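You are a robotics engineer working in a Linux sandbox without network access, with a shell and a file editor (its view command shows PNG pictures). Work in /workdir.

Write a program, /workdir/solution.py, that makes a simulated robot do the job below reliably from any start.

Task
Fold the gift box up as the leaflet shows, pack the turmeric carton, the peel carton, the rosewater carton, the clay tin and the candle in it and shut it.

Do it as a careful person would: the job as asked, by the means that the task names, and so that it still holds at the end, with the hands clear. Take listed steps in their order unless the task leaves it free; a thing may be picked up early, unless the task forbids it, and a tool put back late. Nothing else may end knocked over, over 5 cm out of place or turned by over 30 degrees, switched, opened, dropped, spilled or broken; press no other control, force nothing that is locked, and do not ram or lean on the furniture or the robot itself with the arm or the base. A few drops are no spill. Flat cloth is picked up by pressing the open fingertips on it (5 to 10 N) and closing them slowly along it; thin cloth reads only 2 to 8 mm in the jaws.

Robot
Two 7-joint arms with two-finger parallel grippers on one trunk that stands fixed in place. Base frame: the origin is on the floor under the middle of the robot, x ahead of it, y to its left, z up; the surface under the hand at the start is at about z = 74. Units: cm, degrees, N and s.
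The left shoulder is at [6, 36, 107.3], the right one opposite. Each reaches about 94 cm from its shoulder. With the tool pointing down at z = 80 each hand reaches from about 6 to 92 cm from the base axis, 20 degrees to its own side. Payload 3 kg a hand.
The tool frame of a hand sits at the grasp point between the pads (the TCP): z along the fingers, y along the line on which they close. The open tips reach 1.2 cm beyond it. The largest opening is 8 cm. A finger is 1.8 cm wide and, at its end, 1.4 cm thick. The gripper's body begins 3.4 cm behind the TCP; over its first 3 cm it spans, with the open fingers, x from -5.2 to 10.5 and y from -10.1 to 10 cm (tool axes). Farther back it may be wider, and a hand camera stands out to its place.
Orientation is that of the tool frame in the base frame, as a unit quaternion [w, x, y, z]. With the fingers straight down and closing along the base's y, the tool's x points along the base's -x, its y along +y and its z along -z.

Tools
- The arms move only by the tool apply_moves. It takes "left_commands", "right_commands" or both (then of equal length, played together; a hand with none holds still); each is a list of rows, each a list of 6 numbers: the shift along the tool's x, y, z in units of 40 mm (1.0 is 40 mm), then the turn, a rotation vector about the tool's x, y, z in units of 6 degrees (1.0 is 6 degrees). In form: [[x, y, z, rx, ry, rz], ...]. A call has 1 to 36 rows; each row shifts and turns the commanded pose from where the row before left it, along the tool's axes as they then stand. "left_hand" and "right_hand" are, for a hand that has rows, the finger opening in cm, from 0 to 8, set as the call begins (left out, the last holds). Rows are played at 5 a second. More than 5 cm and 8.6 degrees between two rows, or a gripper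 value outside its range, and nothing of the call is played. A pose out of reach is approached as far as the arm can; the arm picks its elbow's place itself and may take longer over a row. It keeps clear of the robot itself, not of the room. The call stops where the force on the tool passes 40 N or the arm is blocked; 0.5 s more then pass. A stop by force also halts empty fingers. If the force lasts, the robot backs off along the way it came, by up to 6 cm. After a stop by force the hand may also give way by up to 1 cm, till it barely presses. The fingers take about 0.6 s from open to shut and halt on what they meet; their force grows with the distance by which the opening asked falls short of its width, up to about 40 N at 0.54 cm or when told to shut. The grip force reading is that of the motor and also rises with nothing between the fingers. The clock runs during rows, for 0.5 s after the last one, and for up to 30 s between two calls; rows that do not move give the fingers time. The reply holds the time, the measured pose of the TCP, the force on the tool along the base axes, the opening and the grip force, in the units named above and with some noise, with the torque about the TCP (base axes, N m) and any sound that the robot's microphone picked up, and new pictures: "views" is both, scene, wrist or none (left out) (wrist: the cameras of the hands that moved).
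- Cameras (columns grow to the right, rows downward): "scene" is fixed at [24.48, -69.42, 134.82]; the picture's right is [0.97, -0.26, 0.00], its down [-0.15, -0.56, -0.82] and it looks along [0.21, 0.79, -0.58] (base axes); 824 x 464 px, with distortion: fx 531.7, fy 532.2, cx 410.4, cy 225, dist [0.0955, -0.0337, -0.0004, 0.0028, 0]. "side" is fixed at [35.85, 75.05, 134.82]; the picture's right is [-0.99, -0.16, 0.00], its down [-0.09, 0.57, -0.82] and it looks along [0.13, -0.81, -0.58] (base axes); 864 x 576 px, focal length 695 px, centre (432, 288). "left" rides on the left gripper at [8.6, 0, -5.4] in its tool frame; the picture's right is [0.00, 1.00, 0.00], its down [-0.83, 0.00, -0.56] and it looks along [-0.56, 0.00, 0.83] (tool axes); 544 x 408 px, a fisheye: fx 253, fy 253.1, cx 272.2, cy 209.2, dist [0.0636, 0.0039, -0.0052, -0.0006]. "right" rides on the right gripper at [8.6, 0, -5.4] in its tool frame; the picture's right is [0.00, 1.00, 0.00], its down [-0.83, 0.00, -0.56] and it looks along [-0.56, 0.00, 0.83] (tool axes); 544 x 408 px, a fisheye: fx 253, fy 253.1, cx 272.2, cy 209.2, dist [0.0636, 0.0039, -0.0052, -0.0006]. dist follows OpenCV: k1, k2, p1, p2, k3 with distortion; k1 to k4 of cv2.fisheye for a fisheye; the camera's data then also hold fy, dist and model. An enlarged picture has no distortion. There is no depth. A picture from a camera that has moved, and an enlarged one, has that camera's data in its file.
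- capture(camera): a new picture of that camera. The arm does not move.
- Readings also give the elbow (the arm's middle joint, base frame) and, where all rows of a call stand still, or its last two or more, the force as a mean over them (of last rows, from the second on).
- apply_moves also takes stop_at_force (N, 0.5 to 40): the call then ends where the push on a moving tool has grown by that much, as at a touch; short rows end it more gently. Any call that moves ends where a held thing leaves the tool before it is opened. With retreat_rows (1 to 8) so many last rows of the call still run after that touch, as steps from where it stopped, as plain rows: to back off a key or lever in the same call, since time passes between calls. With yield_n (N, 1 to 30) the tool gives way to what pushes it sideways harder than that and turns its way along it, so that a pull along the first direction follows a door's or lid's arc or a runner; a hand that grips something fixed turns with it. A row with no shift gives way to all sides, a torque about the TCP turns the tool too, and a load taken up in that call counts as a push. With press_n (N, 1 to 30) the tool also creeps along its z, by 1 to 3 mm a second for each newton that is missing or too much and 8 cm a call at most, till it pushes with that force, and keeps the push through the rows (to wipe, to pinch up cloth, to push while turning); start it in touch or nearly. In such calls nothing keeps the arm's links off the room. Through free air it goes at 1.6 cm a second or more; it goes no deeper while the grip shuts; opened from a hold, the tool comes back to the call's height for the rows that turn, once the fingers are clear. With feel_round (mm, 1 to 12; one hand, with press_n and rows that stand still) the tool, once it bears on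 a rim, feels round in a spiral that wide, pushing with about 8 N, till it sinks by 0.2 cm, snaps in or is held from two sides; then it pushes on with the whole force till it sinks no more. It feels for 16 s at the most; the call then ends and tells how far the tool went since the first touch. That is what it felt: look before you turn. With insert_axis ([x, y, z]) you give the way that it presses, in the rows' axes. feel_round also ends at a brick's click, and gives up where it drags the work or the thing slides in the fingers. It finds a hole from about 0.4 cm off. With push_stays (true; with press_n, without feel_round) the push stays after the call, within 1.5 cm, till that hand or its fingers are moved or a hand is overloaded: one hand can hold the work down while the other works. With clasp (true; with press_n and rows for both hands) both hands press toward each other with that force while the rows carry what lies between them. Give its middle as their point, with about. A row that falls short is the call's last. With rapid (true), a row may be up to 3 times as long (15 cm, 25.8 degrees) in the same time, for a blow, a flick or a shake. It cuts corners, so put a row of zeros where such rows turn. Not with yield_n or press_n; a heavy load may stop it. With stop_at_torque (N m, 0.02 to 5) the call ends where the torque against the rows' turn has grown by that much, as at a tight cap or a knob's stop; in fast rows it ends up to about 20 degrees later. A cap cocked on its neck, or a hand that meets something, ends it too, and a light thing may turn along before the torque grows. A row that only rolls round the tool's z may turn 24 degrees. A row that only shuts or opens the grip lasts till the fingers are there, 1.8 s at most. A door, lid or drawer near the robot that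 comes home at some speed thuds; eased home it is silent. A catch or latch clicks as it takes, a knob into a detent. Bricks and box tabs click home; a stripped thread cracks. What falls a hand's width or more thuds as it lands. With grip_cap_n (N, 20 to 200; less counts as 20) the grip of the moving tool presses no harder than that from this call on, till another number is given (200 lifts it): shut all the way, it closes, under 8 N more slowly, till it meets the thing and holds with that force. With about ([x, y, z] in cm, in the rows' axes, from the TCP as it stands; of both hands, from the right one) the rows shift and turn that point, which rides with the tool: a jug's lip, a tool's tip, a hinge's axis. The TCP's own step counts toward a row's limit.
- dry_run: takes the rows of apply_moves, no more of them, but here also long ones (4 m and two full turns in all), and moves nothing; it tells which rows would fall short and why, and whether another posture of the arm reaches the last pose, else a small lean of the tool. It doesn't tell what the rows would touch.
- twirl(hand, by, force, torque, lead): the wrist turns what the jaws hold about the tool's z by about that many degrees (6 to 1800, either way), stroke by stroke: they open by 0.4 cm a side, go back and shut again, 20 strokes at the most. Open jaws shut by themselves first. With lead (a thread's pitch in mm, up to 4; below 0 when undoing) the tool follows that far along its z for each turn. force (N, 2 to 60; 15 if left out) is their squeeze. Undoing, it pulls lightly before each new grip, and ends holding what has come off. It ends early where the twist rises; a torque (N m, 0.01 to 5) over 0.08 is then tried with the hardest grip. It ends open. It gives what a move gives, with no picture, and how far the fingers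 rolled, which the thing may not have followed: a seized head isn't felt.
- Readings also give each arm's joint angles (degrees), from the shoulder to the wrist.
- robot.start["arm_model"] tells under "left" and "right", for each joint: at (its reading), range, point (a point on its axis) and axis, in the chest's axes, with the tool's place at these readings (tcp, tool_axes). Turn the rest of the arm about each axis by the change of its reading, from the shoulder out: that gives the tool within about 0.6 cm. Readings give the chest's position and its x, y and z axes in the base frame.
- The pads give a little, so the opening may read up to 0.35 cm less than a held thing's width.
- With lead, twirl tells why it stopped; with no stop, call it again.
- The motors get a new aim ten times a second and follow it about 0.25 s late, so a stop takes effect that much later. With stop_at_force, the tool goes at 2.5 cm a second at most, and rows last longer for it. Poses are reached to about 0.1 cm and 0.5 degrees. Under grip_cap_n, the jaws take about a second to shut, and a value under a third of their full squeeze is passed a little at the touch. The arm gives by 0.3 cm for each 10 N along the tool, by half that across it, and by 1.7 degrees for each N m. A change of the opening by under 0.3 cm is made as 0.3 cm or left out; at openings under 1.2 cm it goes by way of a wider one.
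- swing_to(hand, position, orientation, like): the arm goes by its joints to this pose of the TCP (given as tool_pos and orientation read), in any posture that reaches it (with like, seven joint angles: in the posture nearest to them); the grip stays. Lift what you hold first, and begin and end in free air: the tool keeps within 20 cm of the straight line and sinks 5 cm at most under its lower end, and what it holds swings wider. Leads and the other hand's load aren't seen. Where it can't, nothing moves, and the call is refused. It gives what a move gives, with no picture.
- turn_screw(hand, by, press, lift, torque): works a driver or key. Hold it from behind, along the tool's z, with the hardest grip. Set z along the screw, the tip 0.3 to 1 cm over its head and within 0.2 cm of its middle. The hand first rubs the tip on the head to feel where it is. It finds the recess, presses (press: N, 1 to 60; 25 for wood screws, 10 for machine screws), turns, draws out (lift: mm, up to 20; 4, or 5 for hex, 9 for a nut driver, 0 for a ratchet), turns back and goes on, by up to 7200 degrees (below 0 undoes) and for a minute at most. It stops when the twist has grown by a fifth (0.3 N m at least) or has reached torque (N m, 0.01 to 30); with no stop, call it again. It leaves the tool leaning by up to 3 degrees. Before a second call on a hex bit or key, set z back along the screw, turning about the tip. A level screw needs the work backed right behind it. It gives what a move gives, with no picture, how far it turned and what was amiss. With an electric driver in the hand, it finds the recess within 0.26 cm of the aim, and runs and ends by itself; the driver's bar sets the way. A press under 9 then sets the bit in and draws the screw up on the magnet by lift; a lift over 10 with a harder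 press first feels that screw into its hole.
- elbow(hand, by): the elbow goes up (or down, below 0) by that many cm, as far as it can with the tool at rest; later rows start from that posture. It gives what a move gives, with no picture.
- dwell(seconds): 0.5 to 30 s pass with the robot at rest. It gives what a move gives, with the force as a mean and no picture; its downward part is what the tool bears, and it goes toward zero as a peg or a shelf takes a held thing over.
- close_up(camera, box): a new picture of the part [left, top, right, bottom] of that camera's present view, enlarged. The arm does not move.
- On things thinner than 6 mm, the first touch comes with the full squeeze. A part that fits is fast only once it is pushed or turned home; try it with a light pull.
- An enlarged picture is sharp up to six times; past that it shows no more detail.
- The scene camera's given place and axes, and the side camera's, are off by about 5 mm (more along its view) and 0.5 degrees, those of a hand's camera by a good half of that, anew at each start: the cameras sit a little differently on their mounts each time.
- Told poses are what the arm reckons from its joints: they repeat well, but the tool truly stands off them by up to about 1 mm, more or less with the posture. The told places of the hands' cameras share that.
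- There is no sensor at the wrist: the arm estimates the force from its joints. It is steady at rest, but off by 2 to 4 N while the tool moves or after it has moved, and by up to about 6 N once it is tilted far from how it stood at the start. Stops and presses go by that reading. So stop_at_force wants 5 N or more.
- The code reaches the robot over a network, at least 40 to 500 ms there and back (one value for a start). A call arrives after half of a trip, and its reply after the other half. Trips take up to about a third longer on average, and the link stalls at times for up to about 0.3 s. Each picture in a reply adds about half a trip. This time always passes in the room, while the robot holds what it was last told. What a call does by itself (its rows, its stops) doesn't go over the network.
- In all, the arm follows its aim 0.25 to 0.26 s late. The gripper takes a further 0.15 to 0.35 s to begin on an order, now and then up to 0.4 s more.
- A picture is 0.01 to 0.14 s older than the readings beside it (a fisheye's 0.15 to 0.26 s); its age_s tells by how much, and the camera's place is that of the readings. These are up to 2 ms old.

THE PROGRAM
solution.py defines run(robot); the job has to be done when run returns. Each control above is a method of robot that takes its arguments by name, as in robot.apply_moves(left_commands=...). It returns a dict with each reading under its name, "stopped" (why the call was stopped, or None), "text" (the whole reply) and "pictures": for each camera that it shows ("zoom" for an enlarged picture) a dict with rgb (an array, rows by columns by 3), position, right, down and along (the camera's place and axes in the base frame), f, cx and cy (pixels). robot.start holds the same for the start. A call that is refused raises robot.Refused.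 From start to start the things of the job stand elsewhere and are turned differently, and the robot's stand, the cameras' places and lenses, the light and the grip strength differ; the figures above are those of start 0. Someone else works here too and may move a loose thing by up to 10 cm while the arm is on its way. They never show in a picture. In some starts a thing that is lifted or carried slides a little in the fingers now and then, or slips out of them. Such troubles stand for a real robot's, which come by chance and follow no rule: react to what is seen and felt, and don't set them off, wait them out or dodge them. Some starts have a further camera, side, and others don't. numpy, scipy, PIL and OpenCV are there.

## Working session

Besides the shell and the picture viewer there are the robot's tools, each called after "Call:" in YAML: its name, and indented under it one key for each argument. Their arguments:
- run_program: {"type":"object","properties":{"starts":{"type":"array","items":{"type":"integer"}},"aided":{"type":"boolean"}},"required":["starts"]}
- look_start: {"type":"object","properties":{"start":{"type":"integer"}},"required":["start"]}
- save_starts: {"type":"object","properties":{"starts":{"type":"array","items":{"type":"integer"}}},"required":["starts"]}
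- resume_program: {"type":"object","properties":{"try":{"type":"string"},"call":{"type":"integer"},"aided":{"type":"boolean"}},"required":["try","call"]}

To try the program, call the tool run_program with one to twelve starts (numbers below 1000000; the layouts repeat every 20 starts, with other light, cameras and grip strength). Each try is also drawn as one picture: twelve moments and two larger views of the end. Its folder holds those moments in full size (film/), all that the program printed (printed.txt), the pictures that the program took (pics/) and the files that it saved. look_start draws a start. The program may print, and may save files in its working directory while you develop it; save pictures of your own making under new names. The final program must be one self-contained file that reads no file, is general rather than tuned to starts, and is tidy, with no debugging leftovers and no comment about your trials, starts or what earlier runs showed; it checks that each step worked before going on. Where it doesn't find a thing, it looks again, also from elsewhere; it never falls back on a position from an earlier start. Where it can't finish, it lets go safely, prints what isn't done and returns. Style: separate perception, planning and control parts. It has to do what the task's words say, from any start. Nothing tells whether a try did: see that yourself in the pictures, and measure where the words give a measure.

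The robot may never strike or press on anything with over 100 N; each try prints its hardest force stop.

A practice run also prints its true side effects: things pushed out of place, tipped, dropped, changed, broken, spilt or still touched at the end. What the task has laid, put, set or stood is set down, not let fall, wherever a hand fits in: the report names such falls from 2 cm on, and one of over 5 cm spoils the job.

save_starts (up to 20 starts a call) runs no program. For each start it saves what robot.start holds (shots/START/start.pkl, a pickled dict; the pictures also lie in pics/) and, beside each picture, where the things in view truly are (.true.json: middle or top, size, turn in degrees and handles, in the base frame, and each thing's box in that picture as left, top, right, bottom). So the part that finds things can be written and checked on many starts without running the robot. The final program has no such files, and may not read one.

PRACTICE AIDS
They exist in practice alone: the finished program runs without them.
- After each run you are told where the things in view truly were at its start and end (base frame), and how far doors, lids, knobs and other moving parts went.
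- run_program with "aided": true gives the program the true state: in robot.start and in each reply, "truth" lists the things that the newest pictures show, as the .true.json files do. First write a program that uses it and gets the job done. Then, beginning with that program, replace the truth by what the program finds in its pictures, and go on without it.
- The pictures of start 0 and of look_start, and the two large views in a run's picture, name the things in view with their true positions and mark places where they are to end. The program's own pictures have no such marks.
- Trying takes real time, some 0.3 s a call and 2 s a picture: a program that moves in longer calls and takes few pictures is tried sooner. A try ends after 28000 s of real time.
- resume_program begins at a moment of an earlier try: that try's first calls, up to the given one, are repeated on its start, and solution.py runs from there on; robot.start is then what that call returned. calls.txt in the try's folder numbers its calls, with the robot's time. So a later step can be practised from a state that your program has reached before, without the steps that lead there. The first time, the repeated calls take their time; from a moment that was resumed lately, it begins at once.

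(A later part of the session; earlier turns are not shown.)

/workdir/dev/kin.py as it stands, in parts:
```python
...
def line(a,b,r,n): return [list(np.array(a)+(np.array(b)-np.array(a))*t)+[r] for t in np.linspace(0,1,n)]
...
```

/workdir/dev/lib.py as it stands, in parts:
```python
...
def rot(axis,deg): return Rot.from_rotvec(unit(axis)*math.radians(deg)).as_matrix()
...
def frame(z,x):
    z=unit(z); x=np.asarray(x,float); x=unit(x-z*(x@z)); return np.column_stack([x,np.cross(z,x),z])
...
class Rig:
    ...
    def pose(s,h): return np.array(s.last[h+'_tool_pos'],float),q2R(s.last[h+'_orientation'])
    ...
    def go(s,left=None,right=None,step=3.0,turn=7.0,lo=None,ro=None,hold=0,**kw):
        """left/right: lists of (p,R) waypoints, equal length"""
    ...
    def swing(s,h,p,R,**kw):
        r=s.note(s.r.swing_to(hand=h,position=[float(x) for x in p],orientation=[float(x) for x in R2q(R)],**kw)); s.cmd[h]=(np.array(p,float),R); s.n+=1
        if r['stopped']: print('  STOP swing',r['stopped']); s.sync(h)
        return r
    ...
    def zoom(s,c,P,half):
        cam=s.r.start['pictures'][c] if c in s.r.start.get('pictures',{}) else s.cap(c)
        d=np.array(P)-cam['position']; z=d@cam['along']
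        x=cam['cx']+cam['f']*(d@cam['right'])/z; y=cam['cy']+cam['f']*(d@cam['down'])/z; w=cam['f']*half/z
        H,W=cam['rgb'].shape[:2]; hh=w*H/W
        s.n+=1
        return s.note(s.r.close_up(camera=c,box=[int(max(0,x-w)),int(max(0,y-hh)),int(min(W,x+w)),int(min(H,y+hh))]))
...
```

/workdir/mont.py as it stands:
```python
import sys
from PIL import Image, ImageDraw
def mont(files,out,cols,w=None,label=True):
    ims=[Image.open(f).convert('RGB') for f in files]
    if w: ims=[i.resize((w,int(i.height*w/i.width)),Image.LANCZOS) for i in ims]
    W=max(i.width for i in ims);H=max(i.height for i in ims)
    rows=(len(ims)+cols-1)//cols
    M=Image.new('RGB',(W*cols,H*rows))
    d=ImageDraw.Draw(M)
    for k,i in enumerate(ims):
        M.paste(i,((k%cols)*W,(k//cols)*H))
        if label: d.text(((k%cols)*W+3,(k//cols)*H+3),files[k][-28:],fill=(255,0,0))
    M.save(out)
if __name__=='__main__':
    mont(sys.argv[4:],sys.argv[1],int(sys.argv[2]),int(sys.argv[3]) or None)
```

```bash
cd /workdir && ls && ls dev runs && cat dev/lib.py && cat dev/e9.py && cat mk.sh
```

```text
__pycache__
dev
mk.sh
mont.py
pics
rect0.py
runs
shots
solution.py
start0
v
dev:
e1.py
e2.py
e3.py
e4.py
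e5.py
e6.py
e7.py
e8.py
e9.py
kin.py
lib.py

runs:
002_start16
003_start16
004_start16
005_start3
006_start3
007_start3
008_start3
009_start3
010_start3
011_start3
012_start3
013_start3
import numpy as np, math
from scipy.spatial.transform import Rotation as Rot
np.set_printoptions(precision=2,suppress=True,linewidth=200)
def unit(v):
    v=np.asarray(v,float); return v/np.linalg.norm(v)
def rot(axis,deg): return Rot.from_rotvec(unit(axis)*math.radians(deg)).as_matrix()
def q2R(q): return Rot.from_quat([q[1],q[2],q[3],q[0]]).as_matrix()
def R2q(R):
    x,y,z,w=Rot.from_matrix(R).as_quat(); return [w,x,y,z]
def frame(z,x):
    z=unit(z); x=np.asarray(x,float); x=unit(x-z*(x@z)); return np.column_stack([x,np.cross(z,x),z])
DOWN=np.array([0,0,-1.])
class Rig:
    def __init__(s,robot):
        s.r=robot; s.last=robot.start; s.truth={}
        s.cmd={h:s.pose(h) for h in('left','right')}
        s.note(robot.start); s.n=0
    def note(s,r):
        if 'left_tool_pos' in r: s.last=r
        for t in r.get('truth',[]) or []: s.truth[t['name'].replace('gift box ','')]=t
        s.fresh=[t['name'].replace('gift box ','') for t in r.get('truth',[]) or []]
        return r
    def pose(s,h): return np.array(s.last[h+'_tool_pos'],float),q2R(s.last[h+'_orientation'])
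    def force(s,h): return np.array(s.last[h+'_wrist_force'],float)
    def sync(s,*hs):
        for h in hs or('left','right'): s.cmd[h]=s.pose(h)
    def go(s,left=None,right=None,step=3.0,turn=7.0,lo=None,ro=None,hold=0,**kw):
        """left/right: lists of (p,R) waypoints, equal length"""
        paths={h:w for h,w in(('left',left),('right',right)) if w is not None}
        if lo is not None and 'left' not in paths: paths['left']=[s.cmd['left']]*max([len(w) for w in paths.values()]+[1])
        if ro is not None and 'right' not in paths: paths['right']=[s.cmd['right']]*max([len(w) for w in paths.values()]+[1])
        n=max(len(w) for w in paths.values())
        paths={h:list(w)+[w[-1]]*(n-len(w)) for h,w in paths.items()}
        cur={h:s.cmd[h] for h in paths}; seq={h:[] for h in paths}
        for k in range(n):
            m=1
            for h in paths:
                p,R=paths[h][k]; p0,R0=cur[h]
                m=max(m,math.ceil(np.linalg.norm(p-p0)/step-1e-6),math.ceil(math.degrees(Rot.from_matrix(R0.T@R).magnitude())/turn-1e-6))
            for h in paths:
                p,R=paths[h][k]; p0,R0=cur[h]; rv=Rot.from_matrix(R0.T@R).as_rotvec()
                for i in range(1,m+1): seq[h].append((p0+(p-p0)*i/m,R0@Rot.from_rotvec(rv*i/m).as_matrix()))
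                cur[h]=(p,R)
        for h in paths: seq[h]+=[cur[h]]*hold
        N=len(next(iter(seq.values())))
        for a in range(0,N,36):
            args=dict(kw)
            for h in paths:
                rows=[];p0,R0=s.cmd[h]
                for p,R in seq[h][a:a+36]:
                    rows.append([float(x) for x in list(R0.T@(p-p0)/4)+list(np.degrees(Rot.from_matrix(R0.T@R).as_rotvec())/6)]); p0,R0=p,R
                args[h+'_commands']=rows; s.cmd[h]=(p0,R0)
            if a==0:
                if lo is not None: args['left_hand']=lo
                if ro is not None: args['right_hand']=ro
            if a+36<N: args.pop('views',None)
            r=s.note(s.r.apply_moves(**args)); s.n+=1
            if r['stopped']:
                print('  STOP',r['stopped'][:90]); s.sync(*paths); break
        return r
    def swing(s,h,p,R,**kw):
        r=s.note(s.r.swing_to(hand=h,position=[float(x) for x in p],orientation=[float(x) for x in R2q(R)],**kw)); s.cmd[h]=(np.array(p,float),R); s.n+=1
        if r['stopped']: print('  STOP swing',r['stopped']); s.sync(h)
        return r
    def cap(s,c): s.n+=1; return s.note(s.r.capture(camera=c))['pictures'][c]
    def zoom(s,c,P,half):
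        cam=s.r.start['pictures'][c] if c in s.r.start.get('pictures',{}) else s.cap(c)
        d=np.array(P)-cam['position']; z=d@cam['along']
        x=cam['cx']+cam['f']*(d@cam['right'])/z; y=cam['cy']+cam['f']*(d@cam['down'])/z; w=cam['f']*half/z
        H,W=cam['rgb'].shape[:2]; hh=w*H/W
        s.n+=1
        return s.note(s.r.close_up(camera=c,box=[int(max(0,x-w)),int(max(0,y-hh)),int(min(W,x+w)),int(min(H,y+hh))]))
class Box:
    def __init__(s,c,deg):
        s.o=np.array([c[0],c[1],74.0]); s.deg=deg; s.R=rot([0,0,1],deg)
    def P(s,*p): return s.o+s.R@np.array(p if len(p)==3 else p[0],float)
    def inv(s,p): return s.R.T@(np.array(p)-s.o)
    def tip(s,p,z=(0,0,-1),x=(0,1,0),off=(0,0,1.2)):
        """pose with the tool point `off` at box point p"""
        R=s.R@frame(z,x); return s.P(p)-R@np.array(off,float),R
def true_box(g):
    t=g.truth['gift box']; c=np.array(t['centre'][:2]); deg=t['yaw']+90
    return Box(c,deg)
def rep(g,B,tag,hands=('left','right')):
    out=f"[{g.n} {g.last['time_s']:.0f}s] {tag}:"
    for h in hands:
        p,R=g.pose(h); out+=f" {h[0].upper()} tip{B.inv(p+R[:,2]*1.2)} err{B.R.T@(p-g.cmd[h][0])} F{B.R.T@g.force(h)} o{g.last[h+'_opening']}"
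    ab=lambda n:''.join(w[0] for w in n.split()) if ' ' in n else n
    s=' '.join(f"{ab(n)}={g.truth[n]['now']:.0f}" for n in sorted(g.fresh) if 'now' in g.truth[n] and abs(g.truth[n]['now'])>0.4)
    if 'gift box' in g.fresh: t=g.truth['gift box']; s+=f" | box {B.inv(t['centre'])} yaw{t['yaw']+90-B.deg:.0f} tilt{t['tilt']}"
    snd=[l for l in g.last['text'].split('\n') if not l.startswith(('time_s','left_','right_','chest','left joints','right joints','stopped in'))]
    print(out,'||',s,snd if snd else '')
def sd(a): return math.sin(math.radians(a))
def cd(a): return math.cos(math.radians(a))
def J(g): print('    J',g.last['left_joint angles'],g.last['right_joint angles'])
def run(robot):
    g=Rig(robot); B=Box((45.15,-0.75),-6)
    w=8
    T=lambda v,h,tl=2.4:B.tip((0,v,h),(0,sd(tl),-cd(tl)),(-1,0,0),(0,-w/2,1.2))
    def st():
        p,R=g.pose('right'); q=B.inv(p+R@np.array([0,0,1.2])); t=g.truth['right side']; b=g.truth['gift box']
        return f"tip v{q[1]:.2f} z{q[2]:.2f} err{B.R.T@(p-g.cmd['right'][0])} F{(B.R.T@g.force('right'))[1:]} rs{t['now']} tilt{b['tilt']} bv{B.inv(b['centre'])[1]:.1f}"
    for a,tl in((26,5),(32,9),(38,12),(45,15)):
        g.go(right=[T(-8.15-4.55*cd(a)+.1,4.75*sd(a),tl)],step=.15,turn=1); print(a,st())
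    g.go(right=[T(-14,3.3,10)],step=.3); print('off',st())
    g.note(robot.dwell(seconds=5)); print('5s',st())
    X=lambda v,h,tl=0:B.tip((0,v,h),(0,sd(tl),-cd(tl)),(0,-1,0),(-.9,0,1.2))
    g.go(right=[T(-14,8,0),T(-20,8,0),X(-16,8),X(-14,0.8,10)],ro=0); print('x',st())
    for a in(45,60,75,90,105,120,135,150):
        # tip edge under the panel's outer face at 3.4 cm from the crease
        def P(a):
            r=3.6; return X(-8.15-r*cd(a)-.15*sd(a),.15+r*sd(a)-.15*cd(a),10)
        a0=g.truth['right side']['now']
        path=[X(-8.15-4.85*cd(a0)-.3,4.85*sd(a0)-1,10)]+[X(-8.15-4.85*cd(b)+.1,4.85*sd(b)-1,10) for b in np.arange(a0,min(a,75),5)]+[P(b) for b in np.arange(max(a0,80),a+1,5)]
        if a<80: path+=[X(-8.15-4.85*cd(a)+.1,4.85*sd(a)-1,10)]
        g.go(right=path,step=.5); print(a,st())
        g.go(right=path[::-1][:9]+[X(-14,3,10)],step=.8); print('   off',st())
    g.note(robot.dwell(seconds=5)); print('5s',st())
    g.note(robot.dwell(seconds=30)); print('35s',st())
    g.note(robot.dwell(seconds=30)); print('65s',st())
#!/bin/bash
cd /workdir; cat dev/lib.py "$@" > solution.py; python3 -m py_compile solution.py
```

```bash
cd /workdir && ls v runs/*/ | head -150; cat dev/kin.py
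```

```text
runs/002_start16/:
calls.txt
film
film.png
pics
printed.txt
solution.py

runs/003_start16/:
calls.txt
film
film.png
pics
printed.txt
solution.py

runs/004_start16/:
calls.txt
film
film.png
pics
printed.txt
solution.py

runs/005_start3/:
calls.txt
film
film.png
pics
printed.txt
solution.py

runs/006_start3/:
calls.txt
film
film.png
pics
printed.txt
solution.py

runs/007_start3/:
calls.txt
film
film.png
pics
printed.txt
solution.py

runs/008_start3/:
calls.txt
film
film.png
pics
printed.txt
solution.py

runs/009_start3/:
calls.txt
film
film.png
printed.txt
solution.py

runs/010_start3/:
calls.txt
film
film.png
pics
printed.txt
solution.py

runs/011_start3/:
calls.txt
film
film.png
pics
printed.txt
solution.py

runs/012_start3/:
calls.txt
film
film.png
pics
printed.txt
solution.py

runs/013_start3/:
calls.txt
film
film.png
printed.txt
solution.py

v:
m1.png
m2.png
rect.png
"""Offline model: Panda FK/IK emulation and sphere clearance."""
import numpy as np, math
from scipy.spatial.transform import Rotation as Rot
A=[0,0,0,8.25,-8.25,0,8.8]; D=[33.3,0,31.6,0,38.4,0,0]; AL=[0,-90,90,90,-90,90,90]
LO=np.array([-164,-99,-164,6,-164,-33,-209.]); HI=np.array([164,99,164,174,164,179,119.])
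def Rz(a):
    c,s=math.cos(a),math.sin(a); T=np.eye(4); T[:2,:2]=[[c,-s],[s,c]]; return T
def Rx(a):
    c,s=math.cos(a),math.sin(a); T=np.eye(4); T[1:3,1:3]=[[c,-s],[s,c]]; return T
def Tr(x,y,z):
    T=np.eye(4); T[:3,3]=x,y,z; return T
PRE=[Rx(math.radians(AL[i]))@Tr(A[i],0,0)@Tr(0,0,D[i]) for i in range(7)]
def signs(h): m=-1 if h=='left' else 1; return np.array([m,1,m,-1,m,-1,m])
def toq(h,j): return np.radians(signs(h)*np.array(j,float)+[0,0,0,0,0,180,0])
def fk(h,j):
    q=toq(h,j); T=Tr(6,36 if h=='left' else -36,74); F=[]
    for i in range(7):
        T=T@PRE[i]@Rz(q[i]); F.append(T)
    F.append(T@Tr(0,0,20.7)@Rz(math.pi))
    return F
def jac(h,F):
    p=F[7][:3,3]; s=signs(h)
    return np.array([np.r_[np.cross(F[i][:3,2],p-F[i][:3,3])/100,F[i][:3,2]]*s[i] for i in range(7)]).T
def ik(h,j,p,R,it=12):
    j=np.array(j,float)
    for _ in range(it):
        F=fk(h,j); e=np.r_[(p-F[7][:3,3])/100,Rot.from_matrix(R@F[7][:3,:3].T).as_rotvec()]
        if np.linalg.norm(e)<2e-4: break
        Jm=jac(h,F); dq=Jm.T@np.linalg.solve(Jm@Jm.T+1e-4*np.eye(6),e)
        j=np.clip(j+np.degrees(np.clip(dq,-.2,.2)),LO,HI)
    F=fk(h,j); e=np.linalg.norm(p-F[7][:3,3])+10*Rot.from_matrix(R@F[7][:3,:3].T).magnitude()
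    return j,e
def line(a,b,r,n): return [list(np.array(a)+(np.array(b)-np.array(a))*t)+[r] for t in np.linspace(0,1,n)]
SPH={2:line((0,0,-12),(0,0,-6),6.2,2)+line((8.25,2,0),(8.25,6,0),5.6,2),
     3:line((0,0,2),(0,0,6),5.6,2)+line((-8.25,7,0),(-8.25,11,0),5.8,2),
     4:line((0,0,-25),(0,0,-21),5.8,2)+line((0,4,-19),(0,7.5,-13),3.8,3)+line((0,8,-11),(0,9,-5),3.2,3)+line((0,4.5,0),(0,8,0),5.0,2),
     5:[[0,0,1,4.9],[4.4,0,0,4.9],[8.8,-1.2,0,4.6],[8.8,2,0,4.6],[8.8,4.5,0,4.0]],
     6:[[0,0,7.5,4.4],[0,0,9.5,4.0]]}
HAND=line((0,-7.5,-9.3),(0,7.5,-9.3),3.1,7)+line((0,-8,-5.7),(0,8,-5.7),2.5,7)+line((3,0,-10),(7.5,0,-6.5),1.0,4)+[[9,0,-5.6,2.0]]
def spheres(h,j,op=0):
    F=fk(h,j); out=[];names=[]
    fing=[[0,s*(op/2+y),z,r] for s in(-1,1) for y,z,r in((.7,.3,1.0),(1.1,-1.2,1.15),(1.6,-2.6,1.2))]
    m=1 if h=='left' else -1
    fing+=[[x,m*y,-12.6,2.5] for x in(-1.5,1.5) for y in(5,7.8)]
    for k,S in list(SPH.items())+[(7,HAND+fing)]:
        S=np.array(S,float); out.append(np.c_[S[:,:3]@F[k][:3,:3].T+F[k][:3,3],S[:,3]]); names+=[f'L{k+1}.{i}' for i in range(len(S))]
    return np.vstack(out),names
def clearance(jl,jr,ol=0,orr=0):
    a,na=spheres('left',jl,ol); b,nb=spheres('right',jr,orr)
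    d=np.linalg.norm(a[:,None,:3]-b[None,:,:3],axis=2)-a[:,3:]-b[:,3]
    i,k=np.unravel_index(d.argmin(),d.shape); return round(float(d[i,k]),1),na[i],nb[k]
if __name__=='__main__':
    np.set_printoptions(precision=2,suppress=True)
    for h,j in(('left',[7.5,-6.93,6.04,137.83,0.96,49.07,12.85]),('right',[19.59,-3.68,4.85,124.61,0.36,59.1,24.4]),('left',[27.9,30.8,13.0,134.0,37.8,9.7,-94.2]),('right',[24.0,24.2,3.0,147.5,-8.3,8.4,-49.0])):
        F=fk(h,j); print(h,F[7][:3,3],np.roll(Rot.from_matrix(F[7][:3,:3]).as_quat(),1),F[3][:3,3])
    print(clearance([17.8,41.6,20.9,111.7,-16.9,36.9,-137.2],[33.3,22.4,4.8,149.0,2.8,6.6,40.9],0,8))
    print(clearance([17.8,41.5,21.0,111.8,-16.8,37.0,-137.2],[22.1,18.1,12.1,151.5,-9.3,8.9,48.7],0,8))
    print(clearance([28.0,29.0,7.3,136.8,2.0,11.9,-63.4],[20.3,23.2,11.8,142.9,-12.0,13.2,49.1],0,8))
```

```bash
cd /workdir && ls runs/002_start16/pics runs/003_start16/pics runs/004_start16/pics; cat shots/3/pics/*scene.true.json | python3 -c "
import json,sys
d=json.load(sys.stdin)
for t in (d if isinstance(d,list) else d.get('things',d)): print(t)
" | cut -c1-420; ls shots/3/pics
```

```text
runs/002_start16/pics:
000_left.json
000_left.png
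000_right.json
000_right.png
000_scene.json
000_scene.png
000_side.json
000_side.png
001_zoom.json
001_zoom.png
002_zoom.json
002_zoom.png
004_right.json
004_right.png
005_zoom.json
005_zoom.png

runs/003_start16/pics:
000_left.json
000_left.png
000_right.json
000_right.png
000_scene.json
000_scene.png
000_side.json
000_side.png
002_right.json
002_right.png
005_scene.json
005_scene.png
006_zoom.json
006_zoom.png
007_zoom.json
007_zoom.png
008_zoom.json
008_zoom.png
009_zoom.json
009_zoom.png
010_zoom.json
010_zoom.png
011_zoom.json
011_zoom.png
012_zoom.json
012_zoom.png
013_zoom.json
013_zoom.png
014_zoom.json
014_zoom.png
015_zoom.json
015_zoom.png
016_zoom.json
016_zoom.png

runs/004_start16/pics:
000_left.json
000_left.png
000_right.json
000_right.png
000_scene.json
000_scene.png
000_side.json
000_side.png
001_zoom.json
001_zoom.png
002_zoom.json
002_zoom.png
003_zoom.json
003_zoom.png
004_zoom.json
004_zoom.png
005_zoom.json
005_zoom.png
006_zoom.json
006_zoom.png
007_zoom.json
007_zoom.png
008_zoom.json
008_zoom.png
009_zoom.json
009_zoom.png
010_zoom.json
010_zoom.png
011_zoom.json
011_zoom.png
{'name': 'gift box', 'centre': [45.1, -0.8, 74.1], 'size': [16.3, 14.8, 0.3], 'yaw': -96.0, 'tilt': 0, 'foot_top_z': [74.0, 74.3], 'box': [343, 253, 458, 334]}
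{'name': 'turmeric carton', 'centre': [51.7, 15.2, 74.9], 'size': [5.4, 3.6, 1.8], 'yaw': -16.0, 'tilt': 0, 'foot_top_z': [74.0, 75.8], 'box': [391, 215, 422, 235]}
{'name': 'gift box inside', 'top': [45.3, -0.8, 74.3], 'size': [13.6, 11.1], 'yaw': -96.0}
{'name': 'peel carton', 'centre': [40.9, 24.1, 74.9], 'size': [5.0, 3.4, 1.8], 'yaw': 159.0, 'tilt': 0, 'foot_top_z': [74.0, 75.8], 'box': [321, 200, 351, 218]}
{'name': 'rosewater carton', 'centre': [50.3, 22.2, 74.9], 'size': [6.2, 2.4, 1.8], 'yaw': 11.0, 'tilt': 0, 'foot_top_z': [74.0, 75.8], 'box': [370, 195, 406, 218]}
{'name': 'clay tin', 'centre': [43.6, -24.2, 74.8], 'size': [4.2, 4.2, 1.7], 'yaw': 99.0, 'tilt': 0, 'foot_top_z': [74.0, 75.7], 'box': [422, 388, 457, 424]}
{'name': 'candle', 'centre': [56.2, -21.9, 74.8], 'size': [3.7, 3.7, 1.6], 'yaw': -135.0, 'tilt': 0, 'foot_top_z': [74.0, 75.6], 'box': [510, 355, 541, 385]}
{'name': 'gift box left side', 'centre': [46.2, 9.8, 74.1], 'moves': 'turns', 'axis': [1.0, -0.1, 0.0], 'pivot': [46.0, 7.4, 74.1], 'now': -0.0, 'shut_open': [90.0, 0.0], 'box': [340, 237, 429, 264]}
{'name': 'gift box left front ear', 'centre': [36.3, 10.7, 74.1], 'handles': [[33.9, 10.0, 74.1]], 'moves': 'turns', 'axis': [0.1, 1.0, 0.0], 'pivot': [39.2, 10.5, 74.1], 'now': -0.0, 'shut_open': [90.0, 0.0], 'box': [306, 248, 344, 269]}
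{'name': 'gift box left back ear', 'centre': [55.9, 8.8, 74.1], 'handles': [[57.9, 7.6, 74.1]], 'moves': 'turns', 'axis': [-0.1, -1.0, 0.0], 'pivot': [53.2, 9.1, 74.1], 'now': 0.0, 'shut_open': [90.0, 0.0], 'box': [424, 236, 461, 253]}
{'name': 'gift box right back ear', 'centre': [53.8, -12.2, 74.1], 'handles': [[55.9, -12.0, 74.1]], 'moves': 'turns', 'axis': [-0.1, -1.0, 0.0], 'pivot': [51.1, -12.0, 74.1], 'now': 0.0, 'shut_open': [90.0, 0.0], 'box': [456, 314, 501, 341]}
{'name': 'gift box right side', 'centre': [44.1, -11.3, 74.1], 'moves': 'turns', 'axis': [-1.0, 0.1, 0.0], 'pivot': [44.3, -8.9, 74.1], 'now': -0.0, 'shut_open': [90.0, 0.0], 'box': [358, 318, 465, 358]}
{'name': 'gift box right lid wing', 'centre': [63.5, -12.2, 74.1], 'handles': [[64.5, -13.6, 74.1]], 'moves': 'turns', 'axis': [-1.0, 0.1, 0.0], 'pivot': [63.4, -10.3, 74.1], 'now': 0.0, 'shut_open': [90.0, 0.0], 'box': [493, 299, 575, 327]}
{'name': 'gift box right front ear', 'centre': [34.2, -10.3, 74.1], 'handles': [[31.9, -9.6, 74.1]], 'moves': 'turns', 'axis': [0.1, 1.0, 0.0], 'pivot': [37.1, -10.6, 74.1], 'now': -0.0, 'shut_open': [90.0, 0.0], 'box': [314, 334, 363, 362]}
{'name': 'gift box left lid wing', 'centre': [65.4, 6.8, 74.1], 'handles': [[66.7, 8.0, 74.1]], 'moves': 'turns', 'axis': [1.0, -0.1, 0.0], 'pivot': [65.0, 5.0, 74.1], 'now': 0.0, 'shut_open': [90.0, 0.0], 'box': [463, 230, 534, 251]}
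{'name': 'gift box front wall', 'centre': [35.4, 0.2, 74.1], 'moves': 'turns', 'axis': [0.1, 1.0, 0.0], 'pivot': [37.8, 0.0, 74.1], 'now': -0.0, 'shut_open': [90.0, 0.0], 'box': [312, 264, 355, 339]}
000_left.json
000_left.png
000_left.true.json
000_right.json
000_right.png
000_right.true.json
000_scene.json
000_scene.png
000_scene.true.json
000_side.json
000_side.png
000_side.true.json
```

View /workdir/runs/013_start3/film.png

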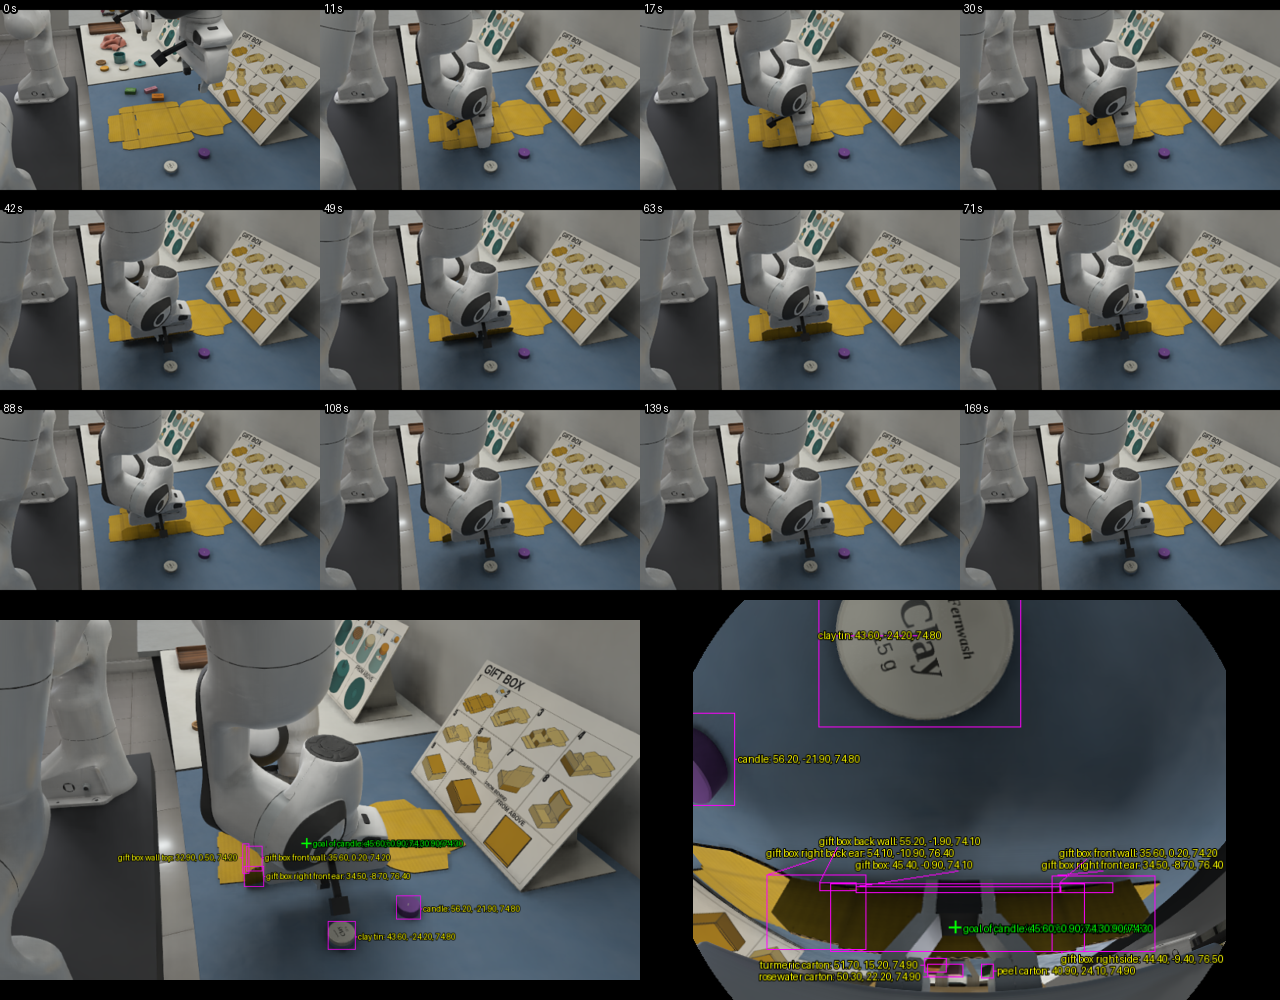

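```bash
cd /workdir && python3 mont.py v/m1.png 3 560 runs/004_start16/pics/00[1-9]_zoom.png
```

```text
(no output)
```

View /workdir/v/m1.png

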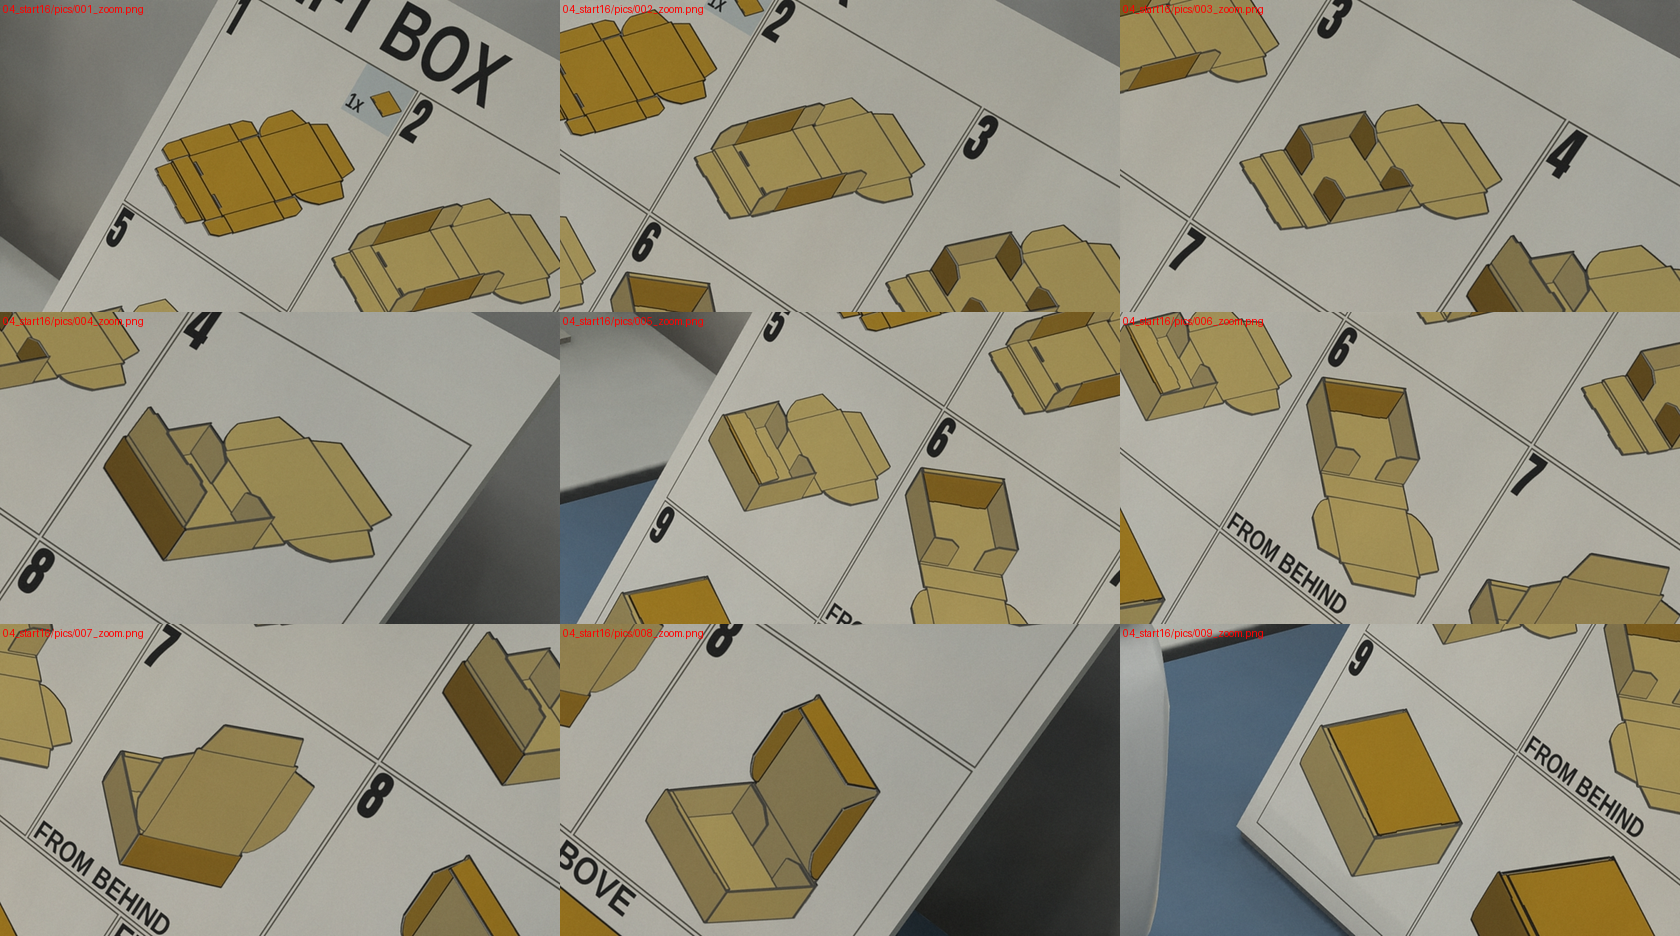

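```bash
cd /workdir && cat > dev/e10.py <<'EOF'
import pickle
def run(robot):
    g=Rig(robot)
    cam=robot.start['pictures']['scene']; C=np.array(cam['position']); A=np.array(cam['along'])
    P=C+A*55+np.array([0,0,-6]); print(C,A,P)
    out=[]
    for k,(ang,op) in enumerate(((0,8),(90,8),(180,0),(-90,0))):
        z=np.array(cam['down'])*1.0
        x=rot(z,ang)@np.array(-A)
        R=frame(z,x)
        try: g.swing('right',P,R)
        except robot.Refused as e: print('refused',ang,e); continue
        g.go(ro=op,hold=4)
        p,R=g.pose('right')
        r=g.zoom('scene',p-R[:,2]*6,17)
        out.append((p,R,r['pictures']['zoom']))
    pickle.dump(out,open('hand.pkl','wb'))
EOF
./mk.sh dev/e10.py
```

```text
(no output)
```

Call:
run_program:
  starts: [3]
  aided: true

```text
start 3: the program ran to its end; ended at 21 s after 12 calls; force stops 0; side effects: none; picture: runs/014_start3/film.png
truly, at the start (base frame, cm): gift box middle [45.1, -0.8, 74.1], turned -96.0 degrees; turmeric carton middle [51.7, 15.2, 74.9], turned -16.0 degrees; gift box inside top [45.3, -0.8, 74.3], turned -96.0 degrees; peel carton middle [40.9, 24.1, 74.9], turned 159.0 degrees; rosewater carton middle [50.3, 22.2, 74.9], turned 11.0 degrees; clay tin middle [43.6, -24.2, 74.8], turned 99.0 degrees; candle middle [56.2, -21.9, 74.8], turned -135.0 degrees; gift box left side middle [46.2, 9.8, 74.1], turned to -0.0 degrees (shut 90.0, open 0.0); gift box left front ear middle [36.3, 10.7, 74.1], turned to -0.0 degrees (shut 90.0, open 0.0); gift box left back ear middle [55.9, 8.8, 74.1], turned to 0.0 degrees (shut 90.0, open 0.0); gift box right back ear middle [53.8, -12.2, 74.1], turned to 0.0 degrees (shut 90.0, open 0.0); gift box right side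 middle [44.1, -11.3, 74.1], turned to -0.0 degrees (shut 90.0, open 0.0); gift box right lid wing middle [63.5, -12.2, 74.1], turned to 0.0 degrees (shut 90.0, open 0.0); gift box right front ear middle [34.2, -10.3, 74.1], turned to -0.0 degrees (shut 90.0, open 0.0); gift box left lid wing middle [65.4, 6.8, 74.1], turned to 0.0 degrees (shut 90.0, open 0.0); gift box front wall middle [35.4, 0.2, 74.1], turned to -0.0 degrees (shut 90.0, open 0.0)
truly, at the end (base frame, cm): gift box middle [45.1, -0.8, 74.1], turned -96.0 degrees; turmeric carton middle [51.7, 15.2, 74.9], turned -16.0 degrees; gift box inside top [45.3, -0.8, 74.3], turned -96.0 degrees; peel carton middle [40.9, 24.1, 74.9], turned 159.0 degrees; rosewater carton middle [50.3, 22.2, 74.9], turned 11.0 degrees; clay tin middle [43.6, -24.2, 74.8], turned 99.0 degrees; candle middle [56.2, -21.9, 74.8], turned -135.0 degrees; gift box right side middle [44.1, -11.3, 74.1], turned to -0.0 degrees (shut 90.0, open 0.0); gift box right front ear middle [34.2, -10.3, 74.1], turned to -0.0 degrees (shut 90.0, open 0.0); gift box left side middle [46.2, 9.8, 74.1], turned to -0.0 degrees (shut 90.0, open 0.0); gift box right back ear middle [53.8, -12.2, 74.1], turned to 0.0 degrees (shut 90.0, open 0.0); gift box left front ear middle [36.3, 10.7, 74.1], turned to -0.0 degrees (shut 90.0, open 0.0); gift box left back ear middle [55.9, 8.8, 74.1], turned to 0.0 degrees (shut 90.0, open 0.0); gift box front wall middle [35.4, 0.2, 74.1], turned to -0.0 degrees (shut 90.0, open 0.0); gift box right lid wing middle [63.5, -12.2, 74.1], turned to 0.0 degrees (shut 90.0, open 0.0); gift box wall top middle [32.6, 0.5, 74.1], turned to -0.0 degrees (shut 90.0, open 0.0)
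truly, parts that move: gift box left side turns from 90 (shut) to 0 (open) degrees: -0 at the start, -0 to -0 on the way, -0 at the end; gift box left front ear turns from 90 (shut) to 0 (open) degrees: -0 at the start, -0 to -0 on the way, -0 at the end; gift box left back ear turns from 90 (shut) to 0 (open) degrees: 0 at the start, 0 to 0 on the way, 0 at the end; gift box right back ear turns from 90 (shut) to 0 (open) degrees: 0 at the start, 0 to 0 on the way, 0 at the end; gift box right side turns from 90 (shut) to 0 (open) degrees: -0 at the start, -0 to -0 on the way, -0 at the end; gift box right lid wing turns from 90 (shut) to 0 (open) degrees: 0 at the start, 0 to 0 on the way, 0 at the end; gift box right front ear turns from 90 (shut) to 0 (open) degrees: -0 at the start, -0 to -0 on the way, -0 at the end; gift box left lid wing turns from 90 (shut) to 0 (open) degrees: 0 at the start, 0 to 0 on the way, 0 at the end
[ 25.75 -70.51 133.7 ] [ 0.25  0.79 -0.55] [ 39.77 -26.84  97.34]
```

```bash
cd /workdir && ls runs/014_start3 && cat > dev/handview.py <<'EOF'
import pickle,numpy as np,cv2
out=pickle.load(open('runs/014_start3/hand.pkl','rb'))
ims=[]
for k,(p,R,c) in enumerate(out):
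    # rectify onto the tool plane that faces the camera
    ax=1 if k%2==0 else 0
    s=24; W,H=28*s,24*s
    a=(np.arange(W)-W/2)/s; z=(np.arange(H)/s-21)
    A,Z=np.meshgrid(a,z)
    P=p+A[...,None]*R[:,ax]+Z[...,None]*R[:,2]
    d=P-np.array(c['position']); zz=d@np.array(c['along'])
    x=c['cx']+c['f']*(d@np.array(c['right']))/zz; y=c['cy']+c['f']*(d@np.array(c['down']))/zz
    im=cv2.remap(c['rgb'],x.astype('f4'),y.astype('f4'),cv2.INTER_LINEAR)
    im=np.clip(255*(im/255.)**.7,0,255).astype('u1')
    for t in range(-14,15,2):
        cv2.line(im,(int(W/2+t*s),0),(int(W/2+t*s),H),(255,0,0) if t==0 else (255,160,160),1) if t%4==0 else None
        cv2.putText(im,str(t),(int(W/2+t*s)+2,12),0,.4,(255,255,0),1)
    for t in range(-20,3,2):
        cv2.line(im,(0,int((t+21)*s)),(W,int((t+21)*s)),(255,0,0) if t==0 else (255,160,160),1) if t%4==0 else None
        cv2.putText(im,str(t),(2,int((t+21)*s)-2),0,.4,(255,255,0),1)
    ims.append(im)
cv2.imwrite('v/m1.png',np.vstack([np.hstack(ims[:2]),np.hstack(ims[2:4])])[...,::-1])
EOF
python3 dev/handview.py
```

```text
calls.txt
film
film.png
hand.pkl
pics
printed.txt
solution.py
```

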